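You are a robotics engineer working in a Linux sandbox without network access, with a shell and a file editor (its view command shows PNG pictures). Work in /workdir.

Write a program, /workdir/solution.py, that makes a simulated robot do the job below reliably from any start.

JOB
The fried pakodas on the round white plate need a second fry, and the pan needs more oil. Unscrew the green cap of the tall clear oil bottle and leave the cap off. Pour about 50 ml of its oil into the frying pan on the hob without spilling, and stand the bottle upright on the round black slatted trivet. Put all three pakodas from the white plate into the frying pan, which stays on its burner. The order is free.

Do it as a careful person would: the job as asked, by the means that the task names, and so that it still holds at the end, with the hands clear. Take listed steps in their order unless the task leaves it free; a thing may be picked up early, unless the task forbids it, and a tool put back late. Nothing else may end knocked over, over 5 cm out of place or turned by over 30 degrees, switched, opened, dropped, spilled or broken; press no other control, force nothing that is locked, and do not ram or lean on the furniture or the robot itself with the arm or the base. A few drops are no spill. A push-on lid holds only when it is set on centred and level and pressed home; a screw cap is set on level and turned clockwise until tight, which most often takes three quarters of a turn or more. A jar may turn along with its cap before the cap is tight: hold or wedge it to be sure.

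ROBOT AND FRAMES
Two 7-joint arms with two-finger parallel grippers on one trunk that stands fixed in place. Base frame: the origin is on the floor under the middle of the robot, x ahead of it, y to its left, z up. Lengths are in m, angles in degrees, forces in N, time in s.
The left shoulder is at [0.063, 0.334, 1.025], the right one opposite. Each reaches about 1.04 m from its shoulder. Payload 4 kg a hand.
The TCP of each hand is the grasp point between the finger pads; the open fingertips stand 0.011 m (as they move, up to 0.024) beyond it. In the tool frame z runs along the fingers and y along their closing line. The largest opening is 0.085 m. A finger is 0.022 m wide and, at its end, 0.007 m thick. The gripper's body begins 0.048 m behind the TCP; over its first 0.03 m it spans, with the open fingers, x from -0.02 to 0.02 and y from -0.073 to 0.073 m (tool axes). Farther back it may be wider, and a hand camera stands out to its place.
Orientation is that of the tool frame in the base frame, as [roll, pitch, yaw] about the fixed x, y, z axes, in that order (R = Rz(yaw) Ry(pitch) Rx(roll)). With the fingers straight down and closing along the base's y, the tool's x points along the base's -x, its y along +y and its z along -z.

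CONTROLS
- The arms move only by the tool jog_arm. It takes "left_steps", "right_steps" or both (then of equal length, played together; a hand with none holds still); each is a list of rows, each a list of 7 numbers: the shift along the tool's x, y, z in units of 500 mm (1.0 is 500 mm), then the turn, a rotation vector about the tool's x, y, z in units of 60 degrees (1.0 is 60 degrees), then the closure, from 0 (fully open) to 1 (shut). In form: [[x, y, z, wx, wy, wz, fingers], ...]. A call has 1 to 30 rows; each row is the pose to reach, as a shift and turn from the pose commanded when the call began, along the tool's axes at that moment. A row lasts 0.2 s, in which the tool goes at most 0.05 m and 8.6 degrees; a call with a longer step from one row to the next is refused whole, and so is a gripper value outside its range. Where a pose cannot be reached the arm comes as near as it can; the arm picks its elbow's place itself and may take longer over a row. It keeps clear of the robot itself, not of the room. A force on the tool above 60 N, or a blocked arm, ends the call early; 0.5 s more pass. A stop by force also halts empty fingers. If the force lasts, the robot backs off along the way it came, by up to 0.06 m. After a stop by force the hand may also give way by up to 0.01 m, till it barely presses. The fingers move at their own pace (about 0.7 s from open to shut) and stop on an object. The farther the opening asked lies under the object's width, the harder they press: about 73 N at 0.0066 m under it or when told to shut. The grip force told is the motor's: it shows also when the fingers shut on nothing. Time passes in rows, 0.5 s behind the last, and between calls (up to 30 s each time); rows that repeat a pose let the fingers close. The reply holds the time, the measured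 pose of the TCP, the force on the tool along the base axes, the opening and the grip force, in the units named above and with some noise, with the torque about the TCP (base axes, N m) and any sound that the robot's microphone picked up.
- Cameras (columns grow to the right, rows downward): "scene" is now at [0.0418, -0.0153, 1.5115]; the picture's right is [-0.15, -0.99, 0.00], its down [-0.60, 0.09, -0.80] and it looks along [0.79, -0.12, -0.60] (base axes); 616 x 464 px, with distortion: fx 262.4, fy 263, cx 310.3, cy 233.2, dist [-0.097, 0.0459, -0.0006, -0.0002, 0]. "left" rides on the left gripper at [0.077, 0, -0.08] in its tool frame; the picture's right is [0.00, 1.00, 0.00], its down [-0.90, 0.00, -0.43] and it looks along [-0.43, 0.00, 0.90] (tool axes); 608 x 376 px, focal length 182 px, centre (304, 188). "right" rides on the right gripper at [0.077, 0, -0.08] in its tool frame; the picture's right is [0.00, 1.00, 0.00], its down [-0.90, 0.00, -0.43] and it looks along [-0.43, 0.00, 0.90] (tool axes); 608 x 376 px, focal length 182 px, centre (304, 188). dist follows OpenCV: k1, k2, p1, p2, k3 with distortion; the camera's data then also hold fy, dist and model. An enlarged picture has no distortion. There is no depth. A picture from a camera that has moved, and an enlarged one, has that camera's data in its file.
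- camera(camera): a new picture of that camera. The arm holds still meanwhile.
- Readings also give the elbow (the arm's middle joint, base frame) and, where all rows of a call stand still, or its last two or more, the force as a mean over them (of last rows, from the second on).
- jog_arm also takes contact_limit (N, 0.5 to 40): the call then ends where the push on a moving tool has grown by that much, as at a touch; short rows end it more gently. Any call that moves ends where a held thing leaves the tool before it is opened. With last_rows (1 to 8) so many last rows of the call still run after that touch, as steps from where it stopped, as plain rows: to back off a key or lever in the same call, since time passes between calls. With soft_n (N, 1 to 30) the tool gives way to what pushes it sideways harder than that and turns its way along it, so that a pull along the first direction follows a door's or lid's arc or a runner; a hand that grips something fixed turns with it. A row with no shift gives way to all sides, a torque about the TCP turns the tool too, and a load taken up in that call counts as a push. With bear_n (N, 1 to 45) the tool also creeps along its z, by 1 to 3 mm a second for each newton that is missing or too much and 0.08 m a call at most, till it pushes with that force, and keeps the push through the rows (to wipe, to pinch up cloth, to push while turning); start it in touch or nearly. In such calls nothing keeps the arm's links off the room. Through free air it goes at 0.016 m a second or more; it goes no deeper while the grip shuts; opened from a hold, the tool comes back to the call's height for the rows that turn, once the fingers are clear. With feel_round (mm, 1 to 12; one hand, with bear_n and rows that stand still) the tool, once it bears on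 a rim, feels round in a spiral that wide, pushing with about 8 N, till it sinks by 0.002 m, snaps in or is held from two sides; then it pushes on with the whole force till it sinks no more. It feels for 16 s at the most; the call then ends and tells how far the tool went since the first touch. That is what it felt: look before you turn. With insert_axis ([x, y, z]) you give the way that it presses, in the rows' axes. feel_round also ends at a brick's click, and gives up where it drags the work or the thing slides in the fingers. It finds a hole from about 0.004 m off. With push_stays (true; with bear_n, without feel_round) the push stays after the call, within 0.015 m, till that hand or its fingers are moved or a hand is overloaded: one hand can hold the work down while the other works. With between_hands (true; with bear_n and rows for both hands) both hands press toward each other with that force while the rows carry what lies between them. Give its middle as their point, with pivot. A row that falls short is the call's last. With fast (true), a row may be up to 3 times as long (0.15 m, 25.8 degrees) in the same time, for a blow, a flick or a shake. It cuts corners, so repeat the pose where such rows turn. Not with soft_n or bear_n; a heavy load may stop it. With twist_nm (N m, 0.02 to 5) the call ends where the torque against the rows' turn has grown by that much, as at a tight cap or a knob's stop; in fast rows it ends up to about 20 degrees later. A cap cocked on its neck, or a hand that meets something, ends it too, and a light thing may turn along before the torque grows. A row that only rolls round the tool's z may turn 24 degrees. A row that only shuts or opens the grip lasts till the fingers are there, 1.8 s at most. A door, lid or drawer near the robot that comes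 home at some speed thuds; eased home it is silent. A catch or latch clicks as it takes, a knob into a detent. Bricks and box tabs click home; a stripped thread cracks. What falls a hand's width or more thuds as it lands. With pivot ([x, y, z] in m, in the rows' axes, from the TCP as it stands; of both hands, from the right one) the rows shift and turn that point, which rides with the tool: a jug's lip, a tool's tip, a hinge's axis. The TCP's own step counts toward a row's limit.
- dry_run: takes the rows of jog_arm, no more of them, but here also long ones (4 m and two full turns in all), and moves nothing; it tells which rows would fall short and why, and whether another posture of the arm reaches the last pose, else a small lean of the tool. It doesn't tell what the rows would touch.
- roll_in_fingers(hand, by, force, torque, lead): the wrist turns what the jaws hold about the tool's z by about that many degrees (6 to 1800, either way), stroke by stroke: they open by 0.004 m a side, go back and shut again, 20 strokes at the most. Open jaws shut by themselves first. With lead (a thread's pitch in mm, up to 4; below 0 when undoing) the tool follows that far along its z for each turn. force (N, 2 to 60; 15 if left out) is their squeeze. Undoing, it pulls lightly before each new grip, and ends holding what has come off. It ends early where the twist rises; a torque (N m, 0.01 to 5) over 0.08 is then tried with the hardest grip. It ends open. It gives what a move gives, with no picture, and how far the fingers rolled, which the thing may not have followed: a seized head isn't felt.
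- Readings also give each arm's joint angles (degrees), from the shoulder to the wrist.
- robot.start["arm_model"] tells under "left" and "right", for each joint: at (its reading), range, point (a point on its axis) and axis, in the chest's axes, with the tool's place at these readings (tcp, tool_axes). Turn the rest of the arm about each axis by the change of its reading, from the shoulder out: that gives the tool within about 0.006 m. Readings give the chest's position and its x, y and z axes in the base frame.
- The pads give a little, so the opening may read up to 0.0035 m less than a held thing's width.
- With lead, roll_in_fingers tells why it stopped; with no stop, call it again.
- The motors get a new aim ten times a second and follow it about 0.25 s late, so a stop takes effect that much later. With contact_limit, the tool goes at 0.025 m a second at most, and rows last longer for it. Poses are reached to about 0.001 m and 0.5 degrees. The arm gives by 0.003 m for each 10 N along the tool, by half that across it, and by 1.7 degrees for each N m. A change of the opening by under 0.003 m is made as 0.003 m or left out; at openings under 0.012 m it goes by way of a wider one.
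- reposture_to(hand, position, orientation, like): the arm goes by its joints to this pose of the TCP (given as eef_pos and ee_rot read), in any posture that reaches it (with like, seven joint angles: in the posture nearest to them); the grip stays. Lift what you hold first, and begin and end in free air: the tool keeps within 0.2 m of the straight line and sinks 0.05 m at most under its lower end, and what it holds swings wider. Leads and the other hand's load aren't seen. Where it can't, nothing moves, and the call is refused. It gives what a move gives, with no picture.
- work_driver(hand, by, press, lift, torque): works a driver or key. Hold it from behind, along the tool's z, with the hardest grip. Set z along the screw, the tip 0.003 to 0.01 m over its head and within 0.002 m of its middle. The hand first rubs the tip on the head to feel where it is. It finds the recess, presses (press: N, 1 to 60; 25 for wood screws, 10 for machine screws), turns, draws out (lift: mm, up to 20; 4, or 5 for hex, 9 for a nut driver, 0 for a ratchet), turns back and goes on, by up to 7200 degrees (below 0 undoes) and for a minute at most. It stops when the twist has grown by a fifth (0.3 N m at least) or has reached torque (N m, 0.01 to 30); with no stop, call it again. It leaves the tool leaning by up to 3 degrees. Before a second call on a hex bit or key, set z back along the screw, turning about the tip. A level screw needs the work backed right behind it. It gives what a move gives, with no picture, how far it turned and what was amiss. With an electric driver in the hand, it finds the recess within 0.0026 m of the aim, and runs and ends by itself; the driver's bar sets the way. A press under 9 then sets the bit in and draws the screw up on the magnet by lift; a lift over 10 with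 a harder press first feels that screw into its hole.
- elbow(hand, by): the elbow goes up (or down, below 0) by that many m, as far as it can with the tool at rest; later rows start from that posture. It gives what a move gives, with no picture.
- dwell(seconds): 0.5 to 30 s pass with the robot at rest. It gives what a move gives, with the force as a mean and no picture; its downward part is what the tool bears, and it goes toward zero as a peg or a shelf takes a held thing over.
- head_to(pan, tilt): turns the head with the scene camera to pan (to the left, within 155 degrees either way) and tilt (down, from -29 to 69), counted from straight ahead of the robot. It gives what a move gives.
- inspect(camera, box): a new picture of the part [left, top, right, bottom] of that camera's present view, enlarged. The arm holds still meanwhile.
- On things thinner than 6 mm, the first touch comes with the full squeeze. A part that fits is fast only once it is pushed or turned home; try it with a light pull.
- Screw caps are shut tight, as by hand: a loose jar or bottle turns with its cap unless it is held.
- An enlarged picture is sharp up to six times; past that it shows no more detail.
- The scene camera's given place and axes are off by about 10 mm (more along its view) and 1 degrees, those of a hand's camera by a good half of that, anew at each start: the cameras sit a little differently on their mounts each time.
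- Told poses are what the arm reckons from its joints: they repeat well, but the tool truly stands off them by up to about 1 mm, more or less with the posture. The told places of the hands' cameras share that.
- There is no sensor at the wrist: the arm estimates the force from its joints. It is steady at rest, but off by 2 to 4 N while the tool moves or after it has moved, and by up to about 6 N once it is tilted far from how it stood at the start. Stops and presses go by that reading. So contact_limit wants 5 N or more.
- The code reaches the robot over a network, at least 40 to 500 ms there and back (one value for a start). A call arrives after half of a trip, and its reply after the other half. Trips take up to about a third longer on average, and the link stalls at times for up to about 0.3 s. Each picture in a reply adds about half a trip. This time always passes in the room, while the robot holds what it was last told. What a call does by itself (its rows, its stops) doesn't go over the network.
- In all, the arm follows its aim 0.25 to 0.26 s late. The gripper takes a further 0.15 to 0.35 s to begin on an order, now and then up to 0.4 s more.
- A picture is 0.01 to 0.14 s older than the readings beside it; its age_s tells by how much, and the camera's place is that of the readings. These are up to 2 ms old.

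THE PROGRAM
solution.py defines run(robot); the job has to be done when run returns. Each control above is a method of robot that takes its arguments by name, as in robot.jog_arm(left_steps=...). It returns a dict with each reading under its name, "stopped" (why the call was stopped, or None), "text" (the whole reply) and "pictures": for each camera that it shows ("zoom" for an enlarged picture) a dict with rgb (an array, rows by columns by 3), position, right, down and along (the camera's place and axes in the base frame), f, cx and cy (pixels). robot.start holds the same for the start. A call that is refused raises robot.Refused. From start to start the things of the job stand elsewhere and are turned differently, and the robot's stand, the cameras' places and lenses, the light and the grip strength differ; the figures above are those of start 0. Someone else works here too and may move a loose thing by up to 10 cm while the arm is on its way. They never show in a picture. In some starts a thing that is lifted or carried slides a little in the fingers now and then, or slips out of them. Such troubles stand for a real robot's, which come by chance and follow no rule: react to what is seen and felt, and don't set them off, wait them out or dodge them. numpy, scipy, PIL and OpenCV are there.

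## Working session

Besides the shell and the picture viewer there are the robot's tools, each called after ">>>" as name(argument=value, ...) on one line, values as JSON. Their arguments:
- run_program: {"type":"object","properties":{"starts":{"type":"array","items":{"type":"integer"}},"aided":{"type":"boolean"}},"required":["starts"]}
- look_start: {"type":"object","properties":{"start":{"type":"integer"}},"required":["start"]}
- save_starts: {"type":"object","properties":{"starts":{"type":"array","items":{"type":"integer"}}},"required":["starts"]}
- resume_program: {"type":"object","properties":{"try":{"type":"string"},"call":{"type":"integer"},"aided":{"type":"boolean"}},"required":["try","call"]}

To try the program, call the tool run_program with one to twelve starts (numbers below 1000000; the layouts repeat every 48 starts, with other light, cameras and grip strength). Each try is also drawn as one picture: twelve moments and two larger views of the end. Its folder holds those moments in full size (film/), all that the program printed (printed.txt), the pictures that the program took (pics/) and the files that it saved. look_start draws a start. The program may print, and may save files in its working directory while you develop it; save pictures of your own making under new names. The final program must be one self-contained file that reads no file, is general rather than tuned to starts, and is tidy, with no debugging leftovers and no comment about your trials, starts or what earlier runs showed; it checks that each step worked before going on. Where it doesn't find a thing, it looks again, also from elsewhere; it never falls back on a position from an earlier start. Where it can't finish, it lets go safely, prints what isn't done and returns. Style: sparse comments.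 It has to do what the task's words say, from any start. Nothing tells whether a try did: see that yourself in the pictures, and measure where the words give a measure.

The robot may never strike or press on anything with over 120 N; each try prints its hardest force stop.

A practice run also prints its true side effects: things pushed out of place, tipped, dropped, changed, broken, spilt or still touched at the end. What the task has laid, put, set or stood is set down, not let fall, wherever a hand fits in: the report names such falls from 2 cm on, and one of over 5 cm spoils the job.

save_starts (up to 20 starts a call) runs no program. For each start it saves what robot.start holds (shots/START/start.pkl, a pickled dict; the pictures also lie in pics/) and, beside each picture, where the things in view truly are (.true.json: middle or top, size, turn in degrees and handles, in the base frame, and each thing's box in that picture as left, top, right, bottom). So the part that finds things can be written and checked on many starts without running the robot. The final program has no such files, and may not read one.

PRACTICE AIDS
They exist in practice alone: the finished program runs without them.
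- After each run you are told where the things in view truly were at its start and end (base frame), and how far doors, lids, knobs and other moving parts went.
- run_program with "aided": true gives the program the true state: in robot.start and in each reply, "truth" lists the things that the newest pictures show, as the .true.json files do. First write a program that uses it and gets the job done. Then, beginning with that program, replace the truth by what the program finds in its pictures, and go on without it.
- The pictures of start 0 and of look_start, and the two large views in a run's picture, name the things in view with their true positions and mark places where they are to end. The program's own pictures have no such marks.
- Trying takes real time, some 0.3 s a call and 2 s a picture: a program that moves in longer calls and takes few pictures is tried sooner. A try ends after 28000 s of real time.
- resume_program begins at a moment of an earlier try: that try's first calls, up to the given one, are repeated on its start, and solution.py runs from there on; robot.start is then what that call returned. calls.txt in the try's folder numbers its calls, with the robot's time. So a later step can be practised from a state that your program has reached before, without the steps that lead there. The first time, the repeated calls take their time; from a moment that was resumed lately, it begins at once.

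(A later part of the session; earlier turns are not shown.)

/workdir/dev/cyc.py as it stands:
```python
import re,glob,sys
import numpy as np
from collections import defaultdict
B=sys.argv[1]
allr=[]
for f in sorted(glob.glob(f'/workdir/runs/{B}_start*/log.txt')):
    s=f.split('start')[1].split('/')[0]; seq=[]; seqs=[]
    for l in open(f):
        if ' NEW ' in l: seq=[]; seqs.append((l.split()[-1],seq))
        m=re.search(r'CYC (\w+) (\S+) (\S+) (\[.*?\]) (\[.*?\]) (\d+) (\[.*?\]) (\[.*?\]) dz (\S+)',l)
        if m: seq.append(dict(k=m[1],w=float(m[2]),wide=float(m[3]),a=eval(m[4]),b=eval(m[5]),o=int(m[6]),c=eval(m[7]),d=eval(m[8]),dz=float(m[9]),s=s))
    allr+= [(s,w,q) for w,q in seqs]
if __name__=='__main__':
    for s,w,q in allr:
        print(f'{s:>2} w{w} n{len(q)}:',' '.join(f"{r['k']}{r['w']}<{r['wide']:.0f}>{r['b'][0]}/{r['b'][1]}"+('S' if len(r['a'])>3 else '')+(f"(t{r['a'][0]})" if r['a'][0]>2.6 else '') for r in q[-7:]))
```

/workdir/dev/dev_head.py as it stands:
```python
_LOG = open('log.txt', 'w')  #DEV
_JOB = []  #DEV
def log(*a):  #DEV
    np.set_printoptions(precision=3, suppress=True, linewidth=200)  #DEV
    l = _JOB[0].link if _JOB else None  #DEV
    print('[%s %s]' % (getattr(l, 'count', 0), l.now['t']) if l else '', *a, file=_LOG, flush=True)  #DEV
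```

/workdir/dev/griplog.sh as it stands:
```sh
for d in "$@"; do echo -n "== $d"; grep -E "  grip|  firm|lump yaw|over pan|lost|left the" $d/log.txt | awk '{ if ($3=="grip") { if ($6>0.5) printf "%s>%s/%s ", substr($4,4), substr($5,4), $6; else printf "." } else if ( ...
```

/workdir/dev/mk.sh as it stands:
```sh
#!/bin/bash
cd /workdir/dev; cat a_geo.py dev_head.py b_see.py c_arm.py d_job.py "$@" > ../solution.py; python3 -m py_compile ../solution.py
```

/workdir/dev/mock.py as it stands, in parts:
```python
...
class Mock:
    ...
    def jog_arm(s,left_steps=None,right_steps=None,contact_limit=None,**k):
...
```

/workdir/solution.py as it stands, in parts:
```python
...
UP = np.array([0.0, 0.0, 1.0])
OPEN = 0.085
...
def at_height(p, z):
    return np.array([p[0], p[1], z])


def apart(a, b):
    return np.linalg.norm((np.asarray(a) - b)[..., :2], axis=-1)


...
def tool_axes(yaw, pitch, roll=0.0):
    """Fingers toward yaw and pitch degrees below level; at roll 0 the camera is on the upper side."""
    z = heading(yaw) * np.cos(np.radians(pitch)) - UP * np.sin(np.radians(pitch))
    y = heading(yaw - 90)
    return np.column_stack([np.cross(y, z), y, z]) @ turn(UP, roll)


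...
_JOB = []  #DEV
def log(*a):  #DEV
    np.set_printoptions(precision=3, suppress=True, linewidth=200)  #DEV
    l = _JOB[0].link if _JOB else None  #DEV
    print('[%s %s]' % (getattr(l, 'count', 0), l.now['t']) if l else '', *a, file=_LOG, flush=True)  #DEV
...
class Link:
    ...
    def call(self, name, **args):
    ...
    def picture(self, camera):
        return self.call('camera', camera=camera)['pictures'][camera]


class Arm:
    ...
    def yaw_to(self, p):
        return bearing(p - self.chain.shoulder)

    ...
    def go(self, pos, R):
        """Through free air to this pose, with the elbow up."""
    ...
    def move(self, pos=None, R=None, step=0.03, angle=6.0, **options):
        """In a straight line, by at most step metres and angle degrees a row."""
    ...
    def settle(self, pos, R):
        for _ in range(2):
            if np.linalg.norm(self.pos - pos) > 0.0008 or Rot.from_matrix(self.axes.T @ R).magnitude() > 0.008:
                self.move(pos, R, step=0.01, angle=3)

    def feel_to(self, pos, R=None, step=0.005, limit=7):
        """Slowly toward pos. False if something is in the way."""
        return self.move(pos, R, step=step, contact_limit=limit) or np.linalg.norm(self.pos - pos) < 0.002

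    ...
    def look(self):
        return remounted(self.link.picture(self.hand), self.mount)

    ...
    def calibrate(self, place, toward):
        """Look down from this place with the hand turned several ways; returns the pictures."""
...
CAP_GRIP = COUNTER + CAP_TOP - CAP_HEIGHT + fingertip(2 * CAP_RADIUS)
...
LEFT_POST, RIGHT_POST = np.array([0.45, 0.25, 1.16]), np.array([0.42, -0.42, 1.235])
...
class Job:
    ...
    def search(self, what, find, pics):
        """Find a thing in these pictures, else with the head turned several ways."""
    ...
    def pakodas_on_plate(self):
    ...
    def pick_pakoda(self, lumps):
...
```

```bash
cd /workdir/runs; grep -n -A22 "def pinch" 019_start1/solution.py; grep -n -A10 "def grip(" 019_start1/solution.py; bash ../dev/griplog.sh 019_start{1,10,15,24} | cut -c1-250; echo; grep -n -A22 "def pinch" 018_start1/solution.py; grep -n -A10 "def grip(" 018_start1/solution.py
```

```text
724:    def pinch(self, width):
725-        """Find the pakoda's width by the lightest touch, and only then squeeze: fingers that run into it crush it."""
726-        arm = self.left
727-        asked = width + 0.001
728-        while asked > 0.02:
729-            arm.grip(asked + GRIP_STEP + 0.0005)
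730-            arm.grip(asked)
731-            log('  grip %.4f' % asked, arm.width, arm.squeeze)  #DEV
732-            if arm.squeeze >= TOUCH:
733-                arm.grip(asked - GRIP_STEP)
734-                log('  firm %.4f' % arm.asked, arm.width, arm.squeeze)  #DEV
735-                for _ in range(2):  #DEV
736-                    if arm.squeeze < 2: break  #DEV
737-                    arm.grip(asked + 0.0036); arm.grip(asked); log('  grip %.4f' % asked, arm.width, arm.squeeze)  #DEV
738-                    arm.grip(asked - GRIP_STEP); log('  firm %.4f' % arm.asked, arm.width, arm.squeeze)  #DEV
739-                if arm.squeeze >= PINCH:
740-                    return True
741-                asked = arm.asked + 0.0007
742-            asked -= 0.0007
743-        return False
744-
745-    def pan_poses(self):
746-        """The hand's pose for setting a pakoda on the next free place in the pan."""
541:    def grip(self, width):
542-        self.asked = min(width, OPEN)
543-        self.link.call('jog_arm', **{self.hand + '_steps': [[0.0] * 6 + [float(1 - self.asked / OPEN)]] * 4})
544-
545-    def unwind(self):
546-        """Roll the wrist back to the middle of its range."""
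547-        sense = np.sign(self.chain.axis[6] @ self.chain.axes[:, 2])
548-        self.move(self.pos, self.axes @ turn(UP, -sense * np.clip(self.reading('joint angles')[6], -170, 170)), angle=8.4)
549-
550-    def look(self):
551-        return remounted(self.link.picture(self.hand), self.mount)
== 019_start1
 w0.0291: ..287>291/1.5 F256>281/7.8 287>291/1.2 F256>276/10.0 .F256>281/7.2 | over 0.0281 7.0
 w0.0321: ........275>281/3.0 F244>268/8.5 275>281/2.2 F244>268/9.3 275>276/1.8 F244>268/8.6 | over 0.0268 9.6
 w0.0299: .302>312/1.7 F271>276/3.1 302>304/0.6 F271>276/1.7 271>276/0.8 264>273/4.7 F233>265/11.6 264>291/8.3 F233>281/22.2 264>289/10.2 F233>281/19.1 | over 0.0265 11.5
== 019_start10
 w0.0284: 294>296/0.7 287>292/2.0 F256>278/13.5 287>292/1.1 F256>281/13.1 287>292/1.6 F256>278/12.8 | over 0.0278 11.7
 w0.0316: ....298>281/1.4 F267>281/1.8 267>274/5.7 F236>259/16.1 267>266/3.9 F236>252/6.6 267>259/1.2 F236>252/9.7 | over 0.0252 9.8
 w0.0297: .300>3/0.7 ..279>281/0.7 272>274/4.0 F241>263/11.7 272>278/3.6 F241>259/7.2 .F241>255/10.9 | over 0.0255 10.8
== 019_start15
 w0.0297: ..293>296/1.0 [stop r4] F262>264/0.1 ....234>24/1.3 F203>228/12.9 234>24/1.6 F203>228/12.8 234>24/0.6 F203>228/16.0 | over 0.0228 16.9
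 w0.0328: .....303>304/0.8 .289>276/3.5 [stop r4] F258>264/0.3 ..244>228/7.0 F213>228/7.0 .[stop r4] F213>292/1.4 .206>208/1.5 F175>196/12.3 206>2/8.6 F175>196/15.8 206>208/0.6 F175>196/12.3 | over 0.0196 11.7
 w0.0307: 
 w0.0305: ..[stop r4] 301>304/0.8 ....[stop r4] 266>284/4.1 [stop r4] F235>272/0.0 235>24/1.7 F204>232/15.8 235>244/0.6 F204>232/15.4 [stop r4] 235>224/6.3 F204>216/9.3 | over 0.0216 9.0
== 019_start24
 w0.0309: ....291>297/0.6 284>29/1.6 F253>28/12.5 284>29/1.4 F253>28/12.6 284>29/1.4 F253>28/12.2 | over 0.028 11.4
 w0.0337: .........284>28/2.3 [stop r4] F253>255/0.3 ..239>231/0.6 ..218>22/9.5 F187>22/16.2 218>227/3.8 F187>217/16.5 218>227/3.5 F187>217/16.5 | over 0.0217 17.0
 w0.0319: ........273>273/2.7 F242>262/11.1 273>276/1.0 F242>262/12.2 273>276/1.0 F242>262/12.4 | over 0.0262 12.3

723:    def pinch(self, width):
724-        """Shut a little farther each time, so as to hold the pakoda without crushing it."""
725-        arm = self.left
726-        asked = width - 0.001
727-        while asked > 0.02:
728-            arm.grip(asked)
729-            log('  grip %.4f' % asked, arm.width, arm.squeeze)  #DEV
730-            if arm.squeeze >= PINCH:
731-                for _ in range(3):  #DEV
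732-                    arm.grip(asked + 0.009); arm.grip(asked); log('  grip %.4f' % asked, arm.width, arm.squeeze)  #DEV
733-                return True
734-            step = 0.0018 if arm.squeeze < 0.8 else 0.001
735-            # The gripper is only exact over long strokes.
736-            arm.grip(asked + 0.009)
737-            asked -= step
738-        return False
739-
740-    def pan_poses(self):
741-        """The hand's pose for setting a pakoda on the next free place in the pan."""
742-        arm = self.left
743-        yaw = arm.yaw_to(self.pan)
744-        slots = [at_height(self.pan, PAN_FLOOR + 0.019) + a * heading(yaw) + b * heading(yaw + 90) for a, b in PAN_SLOTS]
745-        slot = max(slots, key=lambda s: min([0.04] + [apart(s, p) for p in self.in_pan]))
541:    def grip(self, width):
542-        self.asked = min(width, OPEN)
543-        self.link.call('jog_arm', **{self.hand + '_steps': [[0.0] * 6 + [float(1 - self.asked / OPEN)]] * 2})
544-
545-    def unwind(self):
546-        """Roll the wrist back to the middle of its range."""
547-        sense = np.sign(self.chain.axis[6] @ self.chain.axes[:, 2])
548-        self.move(self.pos, self.axes @ turn(UP, -sense * np.clip(self.reading('joint angles')[6], -170, 170)), angle=8.4)
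549-
550-    def look(self):
551-        return remounted(self.link.picture(self.hand), self.mount)
```

```bash
cd /workdir/dev; python3 - 021 <<'E'
import sys; sys.argv=['x','021']
from cyc import *
for s,w,q in allr:
    for i,r in enumerate(q):
        if len(r['a'])>3 or abs(r['a'][1]-r['b'][0])>0.5 or abs(r['a'][2]-r['b'][1])>3 or len(r['c'])>3 or abs(r['c'][1]-r['d'][0])>0.5 or r['c'][0]>2.0:
            print(s,i,r['k'],r['w'],'<',r['wide'],r['a'][:3],'S'*(len(r['a'])>3),r['b'],'open',r['o'],r['c'][:3],'S'*(len(r['c'])>3),r['d'])
E
```

```text
1 3 B 27.5 < 32.8 [1.9, 27.6, 0.1] S [27.6, 0.0] open 38 [1.2, 37.7, 0.1]  [37.7, 0.0]
1 5 A 26.3 < 32.5 [1.1, 26.8, 14.7]  [34.3, 1.1] open 33 [1.1, 32.8, 0.1]  [32.8, 0.0]
1 25 A 26.4 < 32.8 [1.8, 35.6, 1.5] S [26.8, 9.5] open 33 [1.0, 32.8, 0.1]  [32.8, 0.1]
10 0 C 24.9 < 38.5 [2.4, 25.9, 6.7] S [25.9, 5.8] open 33 [1.4, 33.3, 0.1]  [33.3, 0.0]
10 5 C 25.1 < 32.6 [2.1, 24.8, 0.0] S [24.8, 0.0] open 33 [1.3, 32.9, 0.2]  [32.9, 0.1]
10 3 B 27.3 < 37.7 [2.0, 27.8, 0.4] S [27.8, 0.1] open 38 [1.4, 38.5, 0.0]  [38.5, 0.1]
10 0 C 27.1 < 40.3 [2.0, 27.8, 0.1] S [27.8, 0.0] open 33 [1.3, 32.9, 0.1]  [32.9, 0.0]
15 0 B 24.9 < 38.4 [2.4, 28.8, 0.0] S [25.2, 0.2] open 33 [1.5, 33.2, 0.0]  [33.2, 0.1]
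15 3 C 26.0 < 33.2 [2.4, 26.4, 0.6] S [26.4, 0.3] open 33 [1.4, 33.2, 0.0]  [33.2, 0.1]
15 0 A 25.9 < 38.8 [1.4, 24.0, 44.4]  [26.0, 0.0] open 38 [1.4, 38.0, 0.0]  [38.0, 0.0]
18 2 B 26.3 < 33.6 [2.4, 26.4, 0.1] S [26.4, 0.1] open 38 [1.2, 38.4, 0.0]  [38.4, 0.0]
18 5 C 25.9 < 38.4 [1.9, 26.4, 0.1] S [26.4, 0.2] open 38 [1.1, 38.4, 0.0]  [38.4, 0.0]
18 4 B 27.3 < 37.6 [2.1, 27.9, 0.1] S [27.9, 0.2] open 33 [1.0, 32.9, 0.1]  [32.9, 0.1]
21 3 B 25.1 < 33.3 [2.1, 25.2, 0.0] S [25.2, 0.0] open 33 [1.2, 33.3, 0.0]  [33.3, 0.0]
21 11 B 24.7 < 32.6 [2.0, 24.5, 0.1] S [24.5, 0.0] open 33 [1.2, 33.7, 0.0]  [33.7, 0.1]
21 5 A 26.0 < 38.4 [2.1, 26.5, 0.1] S [26.5, 0.2] open 38 [1.3, 38.4, 0.0]  [38.4, 0.1]
24 1 C 26.5 < 32.9 [2.8, 26.9, 0.4] S [26.9, 0.1] open 33 [1.2, 32.9, 0.0]  [32.9, 0.0]
24 1 B 26.0 < 38.5 [2.2, 25.9, 0.0] S [25.9, 0.0] open 33 [1.0, 32.9, 0.0]  [32.9, 0.0]
24 1 B 25.0 < 38.5 [2.3, 25.5, 0.5] S [25.5, 0.5] open 33 [1.2, 33.6, 0.0]  [33.6, 0.1]
3 5 B 26.0 < 33.5 [2.1, 36.0, 0.8] S [26.4, 0.1] open 38 [1.3, 38.4, 0.1]  [38.4, 0.0]
3 19 C 25.2 < 37.6 [2.1, 25.2, 0.0] S [25.2, 0.1] open 38 [1.4, 38.0, 0.1]  [38.0, 0.1]
3 4 A 26.3 < 32.8 [1.3, 26.4, 23.2]  [26.0, 0.5] open 38 [1.3, 38.0, 0.0]  [38.0, 0.0]
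33 6 A 27.3 < 37.5 [1.3, 28.4, 17.8]  [27.5, 0.0] open 38 [1.3, 37.5, 0.1]  [37.5, 0.1]
33 3 B 26.1 < 38.3 [1.9, 26.5, 0.7] S [26.5, 0.8] open 33 [1.3, 33.2, 0.1]  [33.2, 0.1]
33 0 A 24.9 < 43.2 [1.4, 22.7, 50.5]  [25.7, 0.6] open 38 [1.5, 38.3, 0.1]  [38.3, 0.1]
36 2 A 27.3 < 37.6 [1.9, 27.9, 0.0] S [27.9, 0.2] open 33 [1.4, 32.9, 0.0]  [32.9, 0.0]
36 0 B 27.2 < 38.4 [2.1, 36.5, 0.1] S [27.2, 0.1] open 38 [1.2, 38.0, 0.1]  [38.0, 0.0]
36 3 C 26.1 < 38.4 [2.2, 26.4, 0.1] S [26.4, 0.2] open 33 [1.1, 33.6, 0.1]  [33.6, 0.1]
43 4 A 26.3 < 32.7 [1.2, 27.3, 28.0]  [26.4, 1.5] open 38 [1.3, 38.1, 0.0]  [38.1, 0.0]
43 0 A 24.9 < 41.1 [1.5, 26.4, 21.3]  [28.8, 0.0] open 33 [1.5, 33.3, 0.0]  [33.3, 0.1]
43 11 C 25.1 < 38.4 [2.6, 26.7, 7.5] S [26.7, 7.0] open 33 [1.3, 32.7, 0.0]  [32.7, 0.0]
43 44 A 25.0 < 33.6 [1.1, 26.1, 20.2]  [26.7, 15.4] open 33 [1.5, 32.7, 0.0]  [32.7, 0.0]
5 3 B 27.2 < 32.9 [2.1, 27.1, 0.1] S [27.1, 0.0] open 38 [1.0, 38.4, 0.1]  [38.4, 0.0]
5 5 A 25.1 < 38.4 [2.3, 27.1, 8.5] S [31.9, 0.9] open 33 [0.8, 32.9, 0.1]  [32.9, 0.1]
5 0 A 24.7 < 40.0 [1.2, 26.0, 24.3]  [26.4, 5.3] open 38 [1.0, 37.6, 0.1]  [37.6, 0.0]
5 17 A 25.2 < 32.9 [2.0, 25.6, 0.1] S [25.2, 0.4] open 38 [1.1, 38.4, 0.1]  [38.4, 0.2]
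6 3 B 26.3 < 32.8 [2.3, 26.8, 0.1] S [26.5, 0.1] open 38 [1.4, 38.5, 0.1]  [38.5, 0.0]
6 1 C 24.8 < 38.5 [2.5, 26.5, 17.5] S [26.8, 6.4] open 33 [1.6, 32.8, 0.0]  [32.8, 0.0]
6 6 A 26.1 < 32.8 [2.4, 26.0, 0.0] S [26.0, 0.0] open 33 [1.5, 32.8, 0.1]  [32.8, 0.1]
```

```bash
cd /workdir/dev; cat > e13.py <<'E'


def order(arm, w, kind):
    c = lambda w: float(1 - w / OPEN)
    w0 = arm.width
    arm.asked = w
    t = arm.link.now['t']
    opt = {}
    wig = lambda n: [(-0.6 if i % 2 == 0 else 0.0) / 500 for i in range(n)]
    steps = [[0.0] * 6 + [c(w)]] * 4
    if kind == 'A': steps = steps[:1]
    if kind == 'soft': opt = dict(soft_n=30)
    if kind == 'lim': opt = dict(contact_limit=30)
    if kind == 'bear': opt = dict(bear_n=2)
    if kind == 'back1': steps = [[0, 0, z, 0, 0, 0, c(w - 0.0033 * (i < 1))] for i, z in enumerate(wig(10))]
    if kind == 'back2': steps = [[0, 0, z, 0, 0, 0, c(w - 0.0033 * (i < 2))] for i, z in enumerate(wig(10))]
    if kind == 'ramp': steps = [[0, 0, z, 0, 0, 0, c(w0 + (w - w0) * min(1, (i + 1) / 12))] for i, z in enumerate(wig(18))]
    if kind == 'T': steps = [[0, 0, -0.6 / 500, 0, 0, 0, c(w)]]
    r = arm.link.robot.jog_arm(**{arm.hand + '_steps': steps}, **opt)
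    arm.link.now = r
    return [round(r['t'] - t, 1), round(arm.width * 1000, 1), arm.squeeze] + ([r['stopped'][:60]] if r['stopped'] else [])

def rest(arm):
    r = arm.link.call('dwell', seconds=0.5)
    return [round(arm.width * 1000, 1), arm.squeeze]

def run(robot):
    job = Job(robot); _JOB.append(job)
    rng = np.random.default_rng(list(__import__('os').urandom(4)))
    b = job.link.truth['sunflower oil bottle'][0]['centre']
    near = lambda L: any(apart(b, p + (0,)) < 0.004 for p in L)
    role = 'mix'
    if near([(0.507, -0.346)]): role = 'cap'
    if near([(0.449, -0.299)]): role = 'trace'
    if near([(0.346, -0.367)]): role = 'right'
    if near([(0.525, -0.524), (0.456, -0.384), (0.355, -0.407)]): role = 'roll'
    log('ROLE', role)
    END = 380
    if role == 'cap':
        arm = job.right
        arm.go(RIGHT_POST, tool_axes(arm.yaw_to(RIGHT_POST), 90))
        R = tool_axes(arm.yaw_to(np.array(b)), 90)
        arm.move(at_height(b, CAP_GRIP + 0.04), R); arm.settle(at_height(b, CAP_GRIP + 0.04), R)
        arm.feel_to(at_height(b, CAP_GRIP), R); arm.settle(at_height(b, CAP_GRIP), R)
        log('NEW', 36)
        while job.link.now['t'] < END:
            c = order(arm, 0.043, 'A')
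            w = round(float(rng.uniform(0.0325, 0.0352)), 4)
            kind = str(rng.choice(['A', 'B']))
            log('CYC', kind, round(w * 1000, 1), 43, order(arm, w, kind), rest(arm), 43, c, c, 'dz 0')
        return
    if role == 'right':
        job.left.go(np.array([0.3, 0.6, 1.2]), tool_axes(45, 90))
        job.right.calibrate(RIGHT_POST, 25)
        job.left = job.right
        job.right.move(np.array([0.45, 0.1, 1.15]), tool_axes(job.right.yaw_to(np.array([0.45, 0.1, 1.15])), 90))
        job.plate = job.search('plate', find_plate, [job.right.look()])
    else:
        job.plate = job.search('plate', find_plate, job.left.calibrate(LEFT_POST, -35))
    arm = job.left
    done = []
    def pinch(width):
        done.append(arm.pos)
        home, R = arm.pos, arm.axes
        log('NEW', round(width * 1000, 1))
        if role == 'roll':
            for i in range(14):
                if job.link.now['t'] > END: break
                t = job.link.now['t']
                force, lead = float(rng.choice([3, 6])), [-0.1, -2][i % 2]
                r = job.link.call('roll_in_fingers', hand='left', by=-6, force=force, lead=lead)
                log('ROLL', force, lead, round(r['t'] - t, 1), arm.width, arm.squeeze, (arm.pos - home) * 1000, r['text'][:200].replace('\n', ' ') if i < 2 else str(r['stopped'])[:60], rest(arm))
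                if arm.squeeze > 1:
                    arm.asked = arm.width - 0.0005
                    arm.move(home, R); log('  kept', arm.width, arm.squeeze, rest(arm))
                order(arm, 0.036, 'A'); arm.move(home, R)
            return False
        w0, misses = 0.0285, 0
        for i in range(200):
            if job.link.now['t'] > END: break
            kind = str(rng.choice(['B', 'high', 'soft', 'lim', 'back1', 'back2', 'ramp'])) if role == 'mix' else 'T' if role == 'trace' else 'B'
            w = round(w0 - float(rng.uniform(0.0012, 0.002) if 'back' in kind else rng.uniform(0.002, 0.003)), 4)
            if kind == 'high': arm.move(home + 0.004 * UP, R)
            wide = arm.width
            a = order(arm, w, kind)
            if role == 'trace':
                n = job.link.count
                for _ in range(12): job.link.picture('left')
                log('PICS', i, n)
            b = rest(arm)
            c = order(arm, w0 + 0.007, 'A')
            log('CYC', kind, round(w * 1000, 1), round(wide * 1000, 1), a, b, round(arm.asked * 1000), c, c, 'dz %.1f' % ((arm.pos - home)[2] * 1000))
            if np.linalg.norm(arm.pos - home) > 0.0006: arm.move(home, R)
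            if b[0] / 1000 > w + 0.0035: continue
            if b[1] < 1.5: w0 -= 0.002; misses += 1
            else: w0 = 0.5 * w0 + 0.5 * (b[0] + 0.14 * b[1]) / 1000; misses = 0
            if misses > 3 or w0 < 0.016 or (role == 'trace' and i > 30): break
        if role == 'trace': job.link.now['t'] = 999
        return False
    job.pinch = pinch
    for _ in range(6):
        if job.link.now['t'] > END - 50 or (role == 'trace' and done): break
        lumps = job.pakodas_on_plate()
        fresh = [p for p in lumps if all(apart(p, d) > 0.02 for d in done)] or lumps
        if not fresh: break
        job.pan = max(fresh, key=lambda p: p[0])
        job.pick_pakoda(lumps)
E
./mk.sh e13.py; python3 -c "import ast;ast.parse(open('/workdir/solution.py').read())"
```

```text
(no output)
```

>>> run_program(starts=[1,3,5,6,10,15,18,21,24,33,43], aided=true)

```text
start 1: the program ran to its end; ended at 217 s after 530 calls; force stops 0; side effects: pakoda broken; picture: runs/022_start1/film.png
truly, at the start (base frame, m): sunflower oil bottle middle [0.449, -0.299, 1.006], turned 147.0 degrees; frying pan middle [0.804, -0.126, 0.948], turned -114.0 degrees; trivet top [0.471, -0.018, 0.888], turned -108.0 degrees; pakoda middle [0.485, 0.27, 0.889], turned -90.0 degrees; pakoda middle [0.485, 0.19, 0.888], turned -90.0 degrees; pakoda middle [0.55, 0.23, 0.889], turned -90.0 degrees; lid middle [0.449, -0.299, 1.137], turned 147.0 degrees; side plate middle [0.51, 0.23, 0.88], turned -90.0 degrees; trivet middle [0.471, -0.018, 0.879], turned -108.0 degrees
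truly, at the end (base frame, m): sunflower oil bottle middle [0.449, -0.299, 1.006], turned 147.0 degrees; frying pan middle [0.804, -0.126, 0.948], turned -114.0 degrees; trivet top [0.471, -0.018, 0.888], turned -108.0 degrees; pakoda middle [0.486, 0.27, 0.889], turned -90.0 degrees; pakoda middle [0.486, 0.19, 0.888], turned -90.0 degrees; pakoda middle [0.55, 0.243, 0.889], turned -84.0 degrees; side plate middle [0.511, 0.23, 0.88], turned -90.0 degrees; lid middle [0.449, -0.299, 1.137], turned 147.0 degrees; trivet middle [0.471, -0.018, 0.879], turned -108.0 degrees; batter bowl middle [0.78, 0.405, 0.911], turned -90.0 degrees; large burner crown middle [0.826, -0.037, 0.895], turned -90.0 degrees; tablespoon middle [0.76, 0.55, 0.88], turned -8.0 degrees
truly, parts that move: top drawer slides from 0 (shut) to 475 (open) mm: 0 at the start, 0 to 0 on the way, 0 at the end; left hob cupboard door turns from 0 (shut) to 108 (open) degrees: 0 at the start, 0 to 0 on the way, 0 at the end

start 3: the program ran to its end; ended at 385 s after 223 calls; force stops 0; side effects: pakoda broken; pakoda broken; picture: runs/022_start3/film.png
truly, at the start (base frame, m): sunflower oil bottle middle [0.415, -0.327, 1.006], turned -111.0 degrees; frying pan middle [0.804, -0.126, 0.948], turned -114.0 degrees; trivet top [0.547, -0.062, 0.888], turned -119.0 degrees; pakoda middle [0.485, 0.27, 0.889], turned -90.0 degrees; pakoda middle [0.485, 0.19, 0.888], turned -90.0 degrees; pakoda middle [0.55, 0.23, 0.889], turned -90.0 degrees; lid middle [0.415, -0.327, 1.137], turned -111.0 degrees; side plate middle [0.51, 0.23, 0.88], turned -90.0 degrees; trivet middle [0.547, -0.062, 0.879], turned -119.0 degrees
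truly, at the end (base frame, m): sunflower oil bottle middle [0.415, -0.327, 1.006], turned -111.0 degrees; frying pan middle [0.804, -0.126, 0.948], turned -114.0 degrees; trivet top [0.547, -0.062, 0.888], turned -119.0 degrees; pakoda middle [0.484, 0.269, 0.889], turned -91.0 degrees; pakoda middle [0.484, 0.194, 0.886], turned -79.0 degrees; pakoda middle [0.54, 0.28, 0.889], turned -72.0 degrees; side plate middle [0.509, 0.229, 0.88], turned -91.0 degrees; lid middle [0.415, -0.327, 1.137], turned -111.0 degrees; trivet middle [0.547, -0.062, 0.879], turned -119.0 degrees; batter bowl middle [0.78, 0.405, 0.911], turned -90.0 degrees; large burner crown middle [0.826, -0.037, 0.895], turned -90.0 degrees
truly, parts that move: top drawer slides from 0 (shut) to 475 (open) mm: 0 at the start, 0 to 0 on the way, 0 at the end; left hob cupboard door turns from 0 (shut) to 108 (open) degrees: 0 at the start, 0 to 0 on the way, 0 at the end

start 5: the program ran to its end; ended at 386 s after 248 calls; force stops 0; side effects: pakoda broken; pakoda broken; picture: runs/022_start5/film.png
truly, at the start (base frame, m): sunflower oil bottle middle [0.549, -0.44, 1.006], turned 31.0 degrees; frying pan middle [0.804, -0.176, 0.948], turned -114.0 degrees; trivet top [0.514, -0.198, 0.888], turned 71.0 degrees; pakoda middle [0.485, 0.22, 0.889], turned -90.0 degrees; pakoda middle [0.485, 0.14, 0.888], turned -90.0 degrees; pakoda middle [0.55, 0.18, 0.889], turned -90.0 degrees; lid middle [0.549, -0.44, 1.137], turned 31.0 degrees; side plate middle [0.51, 0.18, 0.88], turned -90.0 degrees
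truly, at the end (base frame, m): sunflower oil bottle middle [0.549, -0.44, 1.006], turned 31.0 degrees; frying pan middle [0.804, -0.176, 0.948], turned -114.0 degrees; trivet top [0.514, -0.198, 0.888], turned 71.0 degrees; pakoda middle [0.485, 0.22, 0.889], turned -90.0 degrees; pakoda middle [0.488, 0.144, 0.887], turned -80.0 degrees; pakoda middle [0.549, 0.198, 0.888], turned -93.0 degrees; side plate middle [0.509, 0.179, 0.88], turned -90.0 degrees; trivet middle [0.514, -0.198, 0.879], turned 71.0 degrees; lid middle [0.549, -0.44, 1.137], turned 31.0 degrees; batter bowl middle [0.78, 0.355, 0.911], turned -90.0 degrees; large burner crown middle [0.826, -0.087, 0.895], turned -90.0 degrees
truly, parts that move: top drawer slides from 0 (shut) to 475 (open) mm: 0 at the start, 0 to 0 on the way, 0 at the end; left hob cupboard door turns from 0 (shut) to 108 (open) degrees: 0 at the start, 0 to 0 on the way, 0 at the end

start 6: the program ran to its end; ended at 347 s after 182 calls; force stops 0; side effects: pakoda broken; picture: runs/022_start6/film.png
truly, at the start (base frame, m): sunflower oil bottle middle [0.647, -0.511, 1.006], turned -68.0 degrees; frying pan middle [0.854, -0.176, 0.948], turned -114.0 degrees; trivet top [0.595, -0.267, 0.888], turned -177.0 degrees; pakoda middle [0.535, 0.22, 0.889], turned -90.0 degrees; pakoda middle [0.535, 0.14, 0.888], turned -90.0 degrees; pakoda middle [0.6, 0.18, 0.889], turned -90.0 degrees; lid middle [0.647, -0.511, 1.137], turned -68.0 degrees; side plate middle [0.56, 0.18, 0.88], turned -90.0 degrees
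truly, at the end (base frame, m): sunflower oil bottle middle [0.647, -0.511, 1.006], turned -68.0 degrees; frying pan middle [0.854, -0.176, 0.948], turned -114.0 degrees; trivet top [0.595, -0.267, 0.888], turned -177.0 degrees; pakoda middle [0.535, 0.22, 0.889], turned -90.0 degrees; pakoda middle [0.535, 0.14, 0.888], turned -90.0 degrees; pakoda middle [0.581, 0.222, 0.889], turned -18.0 degrees; side plate middle [0.56, 0.18, 0.88], turned -90.0 degrees; batter bowl middle [0.83, 0.355, 0.911], turned -90.0 degrees; tablespoon middle [0.81, 0.5, 0.88], turned -8.0 degrees; top drawer middle [0.652, 0.58, 0.752], slid to 0.0 (shut 0.0, open 0.475); lid middle [0.647, -0.511, 1.137], turned -68.0 degrees; large burner crown middle [0.876, -0.087, 0.895], turned -90.0 degrees
truly, parts that move: top drawer slides from 0 (shut) to 475 (open) mm: 0 at the start, 0 to 0 on the way, 0 at the end; left hob cupboard door turns from 0 (shut) to 108 (open) degrees: 0 at the start, 0 to 0 on the way, 0 at the end

start 10: the program ran to its end; ended at 388 s after 214 calls; force stops 0; side effects: pakoda broken; pakoda broken; pakoda broken; picture: runs/022_start10/film.png
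truly, at the start (base frame, m): sunflower oil bottle middle [0.416, -0.265, 1.006], turned -13.0 degrees; frying pan middle [0.804, -0.076, 0.948], turned -114.0 degrees; trivet top [0.543, -0.018, 0.888], turned -27.0 degrees; pakoda middle [0.485, 0.32, 0.889], turned -90.0 degrees; pakoda middle [0.485, 0.24, 0.888], turned -90.0 degrees; pakoda middle [0.55, 0.28, 0.889], turned -90.0 degrees; lid middle [0.416, -0.265, 1.137], turned -13.0 degrees; side plate middle [0.51, 0.28, 0.88], turned -90.0 degrees; trivet middle [0.543, -0.018, 0.879], turned -27.0 degrees
truly, at the end (base frame, m): sunflower oil bottle middle [0.416, -0.265, 1.006], turned -13.0 degrees; frying pan middle [0.804, -0.076, 0.948], turned -114.0 degrees; trivet top [0.543, -0.018, 0.888], turned -27.0 degrees; pakoda middle [0.487, 0.324, 0.889], turned -97.0 degrees; pakoda middle [0.484, 0.245, 0.887], turned -79.0 degrees; pakoda middle [0.547, 0.318, 0.889], turned -108.0 degrees; side plate middle [0.509, 0.281, 0.88], turned -90.0 degrees; lid middle [0.416, -0.265, 1.137], turned -13.0 degrees; batter bowl middle [0.78, 0.455, 0.911], turned -90.0 degrees; trivet middle [0.543, -0.018, 0.879], turned -27.0 degrees; tablespoon middle [0.76, 0.6, 0.88], turned -8.0 degrees; top drawer middle [0.602, 0.68, 0.752], slid to 0.0 (shut 0.0, open 0.475)
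truly, parts that move: top drawer slides from 0 (shut) to 475 (open) mm: 0 at the start, 0 to 0 on the way, 0 at the end; left hob cupboard door turns from 0 (shut) to 108 (open) degrees: 0 at the start, 0 to 0 on the way, 0 at the end

start 15: the program ran to its end; ended at 390 s after 196 calls; force stops 0; side effects: pakoda broken; pakoda broken; pakoda broken; picture: runs/022_start15/film.png
truly, at the start (base frame, m): sunflower oil bottle middle [0.435, -0.448, 1.006], turned -157.0 degrees; frying pan middle [0.754, -0.126, 0.948], turned -114.0 degrees; trivet top [0.438, -0.259, 0.888], turned -110.0 degrees; pakoda middle [0.435, 0.27, 0.889], turned -90.0 degrees; pakoda middle [0.435, 0.19, 0.888], turned -90.0 degrees; pakoda middle [0.5, 0.23, 0.889], turned -90.0 degrees; lid middle [0.435, -0.448, 1.137], turned -156.0 degrees; trivet middle [0.438, -0.259, 0.879], turned -110.0 degrees; side plate middle [0.46, 0.23, 0.88], turned -90.0 degrees
truly, at the end (base frame, m): sunflower oil bottle middle [0.435, -0.448, 1.006], turned -157.0 degrees; frying pan middle [0.754, -0.126, 0.948], turned -114.0 degrees; trivet top [0.438, -0.259, 0.888], turned -110.0 degrees; pakoda middle [0.436, 0.271, 0.889], turned -96.0 degrees; pakoda middle [0.436, 0.187, 0.887], turned -88.0 degrees; pakoda middle [0.486, 0.275, 0.888], turned -104.0 degrees; side plate middle [0.459, 0.229, 0.88], turned -90.0 degrees; lid middle [0.435, -0.448, 1.137], turned -156.0 degrees; batter bowl middle [0.73, 0.405, 0.911], turned -90.0 degrees; trivet middle [0.438, -0.259, 0.879], turned -110.0 degrees; tablespoon middle [0.71, 0.55, 0.88], turned -8.0 degrees; top drawer middle [0.552, 0.63, 0.752], slid to 0.0 (shut 0.0, open 0.475)
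truly, parts that move: top drawer slides from 0 (shut) to 475 (open) mm: 0 at the start, 0 to 0 on the way, 0 at the end; left hob cupboard door turns from 0 (shut) to 108 (open) degrees: 0 at the start, 0 to 0 on the way, 0 at the end

start 18: the program ran to its end; ended at 393 s after 195 calls; force stops 0; side effects: pakoda broken; pakoda broken; pakoda broken; picture: runs/022_start18/film.png
truly, at the start (base frame, m): sunflower oil bottle middle [0.525, -0.524, 1.006], turned 152.0 degrees; frying pan middle [0.804, -0.176, 0.948], turned -114.0 degrees; trivet top [0.511, -0.071, 0.888], turned 34.0 degrees; pakoda middle [0.485, 0.22, 0.889], turned -90.0 degrees; pakoda middle [0.485, 0.14, 0.888], turned -90.0 degrees; pakoda middle [0.55, 0.18, 0.889], turned -90.0 degrees; lid middle [0.525, -0.524, 1.137], turned 152.0 degrees; side plate middle [0.51, 0.18, 0.88], turned -90.0 degrees; trivet middle [0.511, -0.071, 0.879], turned 34.0 degrees
truly, at the end (base frame, m): sunflower oil bottle middle [0.525, -0.524, 1.006], turned 152.0 degrees; frying pan middle [0.804, -0.176, 0.948], turned -114.0 degrees; trivet top [0.511, -0.071, 0.888], turned 34.0 degrees; pakoda middle [0.49, 0.229, 0.886], turned -90.0 degrees; pakoda middle [0.49, 0.132, 0.886], turned -96.0 degrees; pakoda middle [0.553, 0.175, 0.888], turned -80.0 degrees; side plate middle [0.51, 0.18, 0.88], turned -90.0 degrees; trivet middle [0.511, -0.071, 0.879], turned 34.0 degrees; batter bowl middle [0.78, 0.355, 0.911], turned -90.0 degrees; lid middle [0.525, -0.524, 1.137], turned 152.0 degrees; tablespoon middle [0.76, 0.5, 0.88], turned -8.0 degrees; top drawer middle [0.602, 0.58, 0.752], slid to 0.0 (shut 0.0, open 0.475)
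truly, parts that move: top drawer slides from 0 (shut) to 475 (open) mm: 0 at the start, 0 to 0 on the way, 0 at the end; left hob cupboard door turns from 0 (shut) to 108 (open) degrees: 0 at the start, 0 to 0 on the way, 0 at the end

start 21: the program ran to its end; ended at 389 s after 249 calls; force stops 0; side effects: pakoda broken; pakoda broken; picture: runs/022_start21/film.png
truly, at the start (base frame, m): sunflower oil bottle middle [0.346, -0.367, 1.006], turned 167.0 degrees; frying pan middle [0.754, -0.176, 0.948], turned -114.0 degrees; trivet top [0.452, -0.158, 0.888], turned -174.0 degrees; pakoda middle [0.435, 0.22, 0.889], turned -90.0 degrees; pakoda middle [0.435, 0.14, 0.888], turned -90.0 degrees; pakoda middle [0.5, 0.18, 0.889], turned -90.0 degrees; lid middle [0.346, -0.367, 1.137], turned 167.0 degrees; trivet middle [0.452, -0.158, 0.879], turned -174.0 degrees; side plate middle [0.46, 0.18, 0.88], turned -90.0 degrees
truly, at the end (base frame, m): sunflower oil bottle middle [0.346, -0.367, 1.006], turned 167.0 degrees; frying pan middle [0.754, -0.176, 0.948], turned -114.0 degrees; trivet top [0.452, -0.158, 0.888], turned -174.0 degrees; pakoda middle [0.441, 0.22, 0.889], turned -90.0 degrees; pakoda middle [0.44, 0.143, 0.887], turned -79.0 degrees; pakoda middle [0.502, 0.209, 0.888], turned -117.0 degrees; side plate middle [0.467, 0.18, 0.88], turned -90.0 degrees; trivet middle [0.452, -0.158, 0.879], turned -174.0 degrees; batter bowl middle [0.73, 0.355, 0.911], turned -90.0 degrees; large burner crown middle [0.776, -0.087, 0.895], turned -90.0 degrees
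truly, parts that move: front left knob turns from 0 (shut) to 160 (open) degrees: 160 at the start, 160 to 160 on the way, 160 at the end; back left knob turns from 0 (shut) to 160 (open) degrees: 0 at the start, 0 to 0 on the way, 0 at the end; middle knob turns from 0 (shut) to 160 (open) degrees: 0 at the start, 0 to 0 on the way, 0 at the end; back right knob turns from 0 (shut) to 160 (open) degrees: 0 at the start, 0 to 0 on the way, 0 at the end; top drawer slides from 0 (shut) to 475 (open) mm: 0 at the start, 0 to 0 on the way, 0 at the end; left hob cupboard door turns from 0 (shut) to 108 (open) degrees: 0 at the start, 0 to 0 on the way, 0 at the end

start 24: the program ran to its end; ended at 332 s after 163 calls; force stops 0; side effects: pakoda broken; pakoda broken; picture: runs/022_start24/film.png
truly, at the start (base frame, m): sunflower oil bottle middle [0.456, -0.384, 1.006], turned 51.0 degrees; frying pan middle [0.854, -0.126, 0.948], turned -114.0 degrees; trivet top [0.6, -0.029, 0.888], turned 37.0 degrees; pakoda middle [0.535, 0.27, 0.889], turned -90.0 degrees; pakoda middle [0.535, 0.19, 0.888], turned -90.0 degrees; pakoda middle [0.6, 0.23, 0.889], turned -90.0 degrees; lid middle [0.456, -0.384, 1.137], turned 51.0 degrees; side plate middle [0.56, 0.23, 0.88], turned -90.0 degrees
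truly, at the end (base frame, m): sunflower oil bottle middle [0.456, -0.384, 1.006], turned 51.0 degrees; frying pan middle [0.854, -0.126, 0.948], turned -114.0 degrees; trivet top [0.6, -0.029, 0.888], turned 37.0 degrees; pakoda middle [0.535, 0.27, 0.889], turned -90.0 degrees; pakoda middle [0.569, 0.197, 0.886], turned -76.0 degrees; pakoda middle [0.605, 0.221, 0.888], turned -78.0 degrees; side plate middle [0.56, 0.23, 0.88], turned -90.0 degrees; trivet middle [0.6, -0.029, 0.879], turned 37.0 degrees; lid middle [0.456, -0.384, 1.137], turned 51.0 degrees; batter bowl middle [0.83, 0.405, 0.911], turned -90.0 degrees; large burner crown middle [0.876, -0.037, 0.895], turned -90.0 degrees
truly, parts that move: top drawer slides from 0 (shut) to 475 (open) mm: 0 at the start, 0 to 0 on the way, 0 at the end; left hob cupboard door turns from 0 (shut) to 108 (open) degrees: 0 at the start, 0 to 0 on the way, 0 at the end

start 33: the program ran to its end; ended at 386 s after 179 calls; force stops 0; side effects: pakoda broken; pakoda broken; pakoda broken; picture: runs/022_start33/film.png
truly, at the start (base frame, m): sunflower oil bottle middle [0.355, -0.407, 1.006], turned 57.0 degrees; frying pan middle [0.754, -0.076, 0.948], turned -114.0 degrees; trivet top [0.476, -0.221, 0.888], turned 21.0 degrees; pakoda middle [0.435, 0.32, 0.889], turned -90.0 degrees; pakoda middle [0.435, 0.24, 0.888], turned -90.0 degrees; pakoda middle [0.5, 0.28, 0.889], turned -90.0 degrees; lid middle [0.355, -0.407, 1.137], turned 57.0 degrees; trivet middle [0.476, -0.221, 0.879], turned 21.0 degrees; side plate middle [0.46, 0.28, 0.88], turned -90.0 degrees
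truly, at the end (base frame, m): sunflower oil bottle middle [0.355, -0.407, 1.006], turned 57.0 degrees; frying pan middle [0.754, -0.076, 0.948], turned -114.0 degrees; trivet top [0.476, -0.221, 0.888], turned 21.0 degrees; pakoda middle [0.437, 0.326, 0.886], turned -82.0 degrees; pakoda middle [0.438, 0.232, 0.887], turned -92.0 degrees; pakoda middle [0.502, 0.273, 0.888], turned -71.0 degrees; side plate middle [0.457, 0.281, 0.88], turned -90.0 degrees; lid middle [0.355, -0.407, 1.137], turned 57.0 degrees; batter bowl middle [0.73, 0.455, 0.911], turned -90.0 degrees; trivet middle [0.476, -0.221, 0.879], turned 21.0 degrees; tablespoon middle [0.71, 0.6, 0.88], turned -8.0 degrees; top drawer middle [0.552, 0.68, 0.752], slid to 0.0 (shut 0.0, open 0.475)
truly, parts that move: top drawer slides from 0 (shut) to 475 (open) mm: 0 at the start, 0 to 0 on the way, 0 at the end; left hob cupboard door turns from 0 (shut) to 108 (open) degrees: 0 at the start, 0 to 0 on the way, 0 at the end

start 43: the program ran to its end; ended at 382 s after 279 calls; force stops 0; side effects: oil bottle/cap is still touched; picture: runs/022_start43/film.png
truly, at the start (base frame, m): sunflower oil bottle middle [0.507, -0.346, 1.006], turned 48.0 degrees; frying pan middle [0.854, -0.076, 0.948], turned -114.0 degrees; trivet top [0.54, -0.05, 0.888], turned 175.0 degrees; pakoda middle [0.535, 0.32, 0.889], turned -90.0 degrees; pakoda middle [0.535, 0.24, 0.888], turned -90.0 degrees; pakoda middle [0.6, 0.28, 0.889], turned -90.0 degrees; lid middle [0.507, -0.346, 1.137], turned 48.0 degrees; trivet middle [0.54, -0.05, 0.879], turned 175.0 degrees
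truly, at the end (base frame, m): sunflower oil bottle middle [0.507, -0.346, 1.006], turned 49.0 degrees; frying pan middle [0.854, -0.076, 0.948], turned -114.0 degrees; trivet top [0.54, -0.05, 0.888], turned 175.0 degrees; pakoda middle [0.535, 0.32, 0.889], turned -90.0 degrees; pakoda middle [0.535, 0.24, 0.888], turned -90.0 degrees; pakoda middle [0.6, 0.28, 0.889], turned -90.0 degrees; lid middle [0.507, -0.346, 1.137], turned 49.0 degrees; back left knob middle [0.738, -0.378, 0.904], turned to 0.0 degrees (shut 0.0, open 160.0); front left knob middle [0.738, -0.3, 0.904], turned to 160.0 degrees (shut 0.0, open 160.0); middle knob middle [0.738, -0.456, 0.904], turned to 0.0 degrees (shut 0.0, open 160.0); back right knob middle [0.738, -0.534, 0.904], turned to 0.0 degrees (shut 0.0, open 160.0); trivet middle [0.54, -0.05, 0.879], turned 175.0 degrees; front right knob middle [0.738, -0.612, 0.904], turned to 0.0 degrees (shut 0.0, open 160.0)
truly, parts that move: back left knob turns from 0 (shut) to 160 (open) degrees: 0 at the start, 0 to 0 on the way, 0 at the end; front left knob turns from 0 (shut) to 160 (open) degrees: 160 at the start, 160 to 160 on the way, 160 at the end; middle knob turns from 0 (shut) to 160 (open) degrees: 0 at the start, 0 to 0 on the way, 0 at the end; back right knob turns from 0 (shut) to 160 (open) degrees: 0 at the start, 0 to 0 on the way, 0 at the end; front right knob turns from 0 (shut) to 160 (open) degrees: 0 at the start, 0 to 0 on the way, 0 at the end
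```

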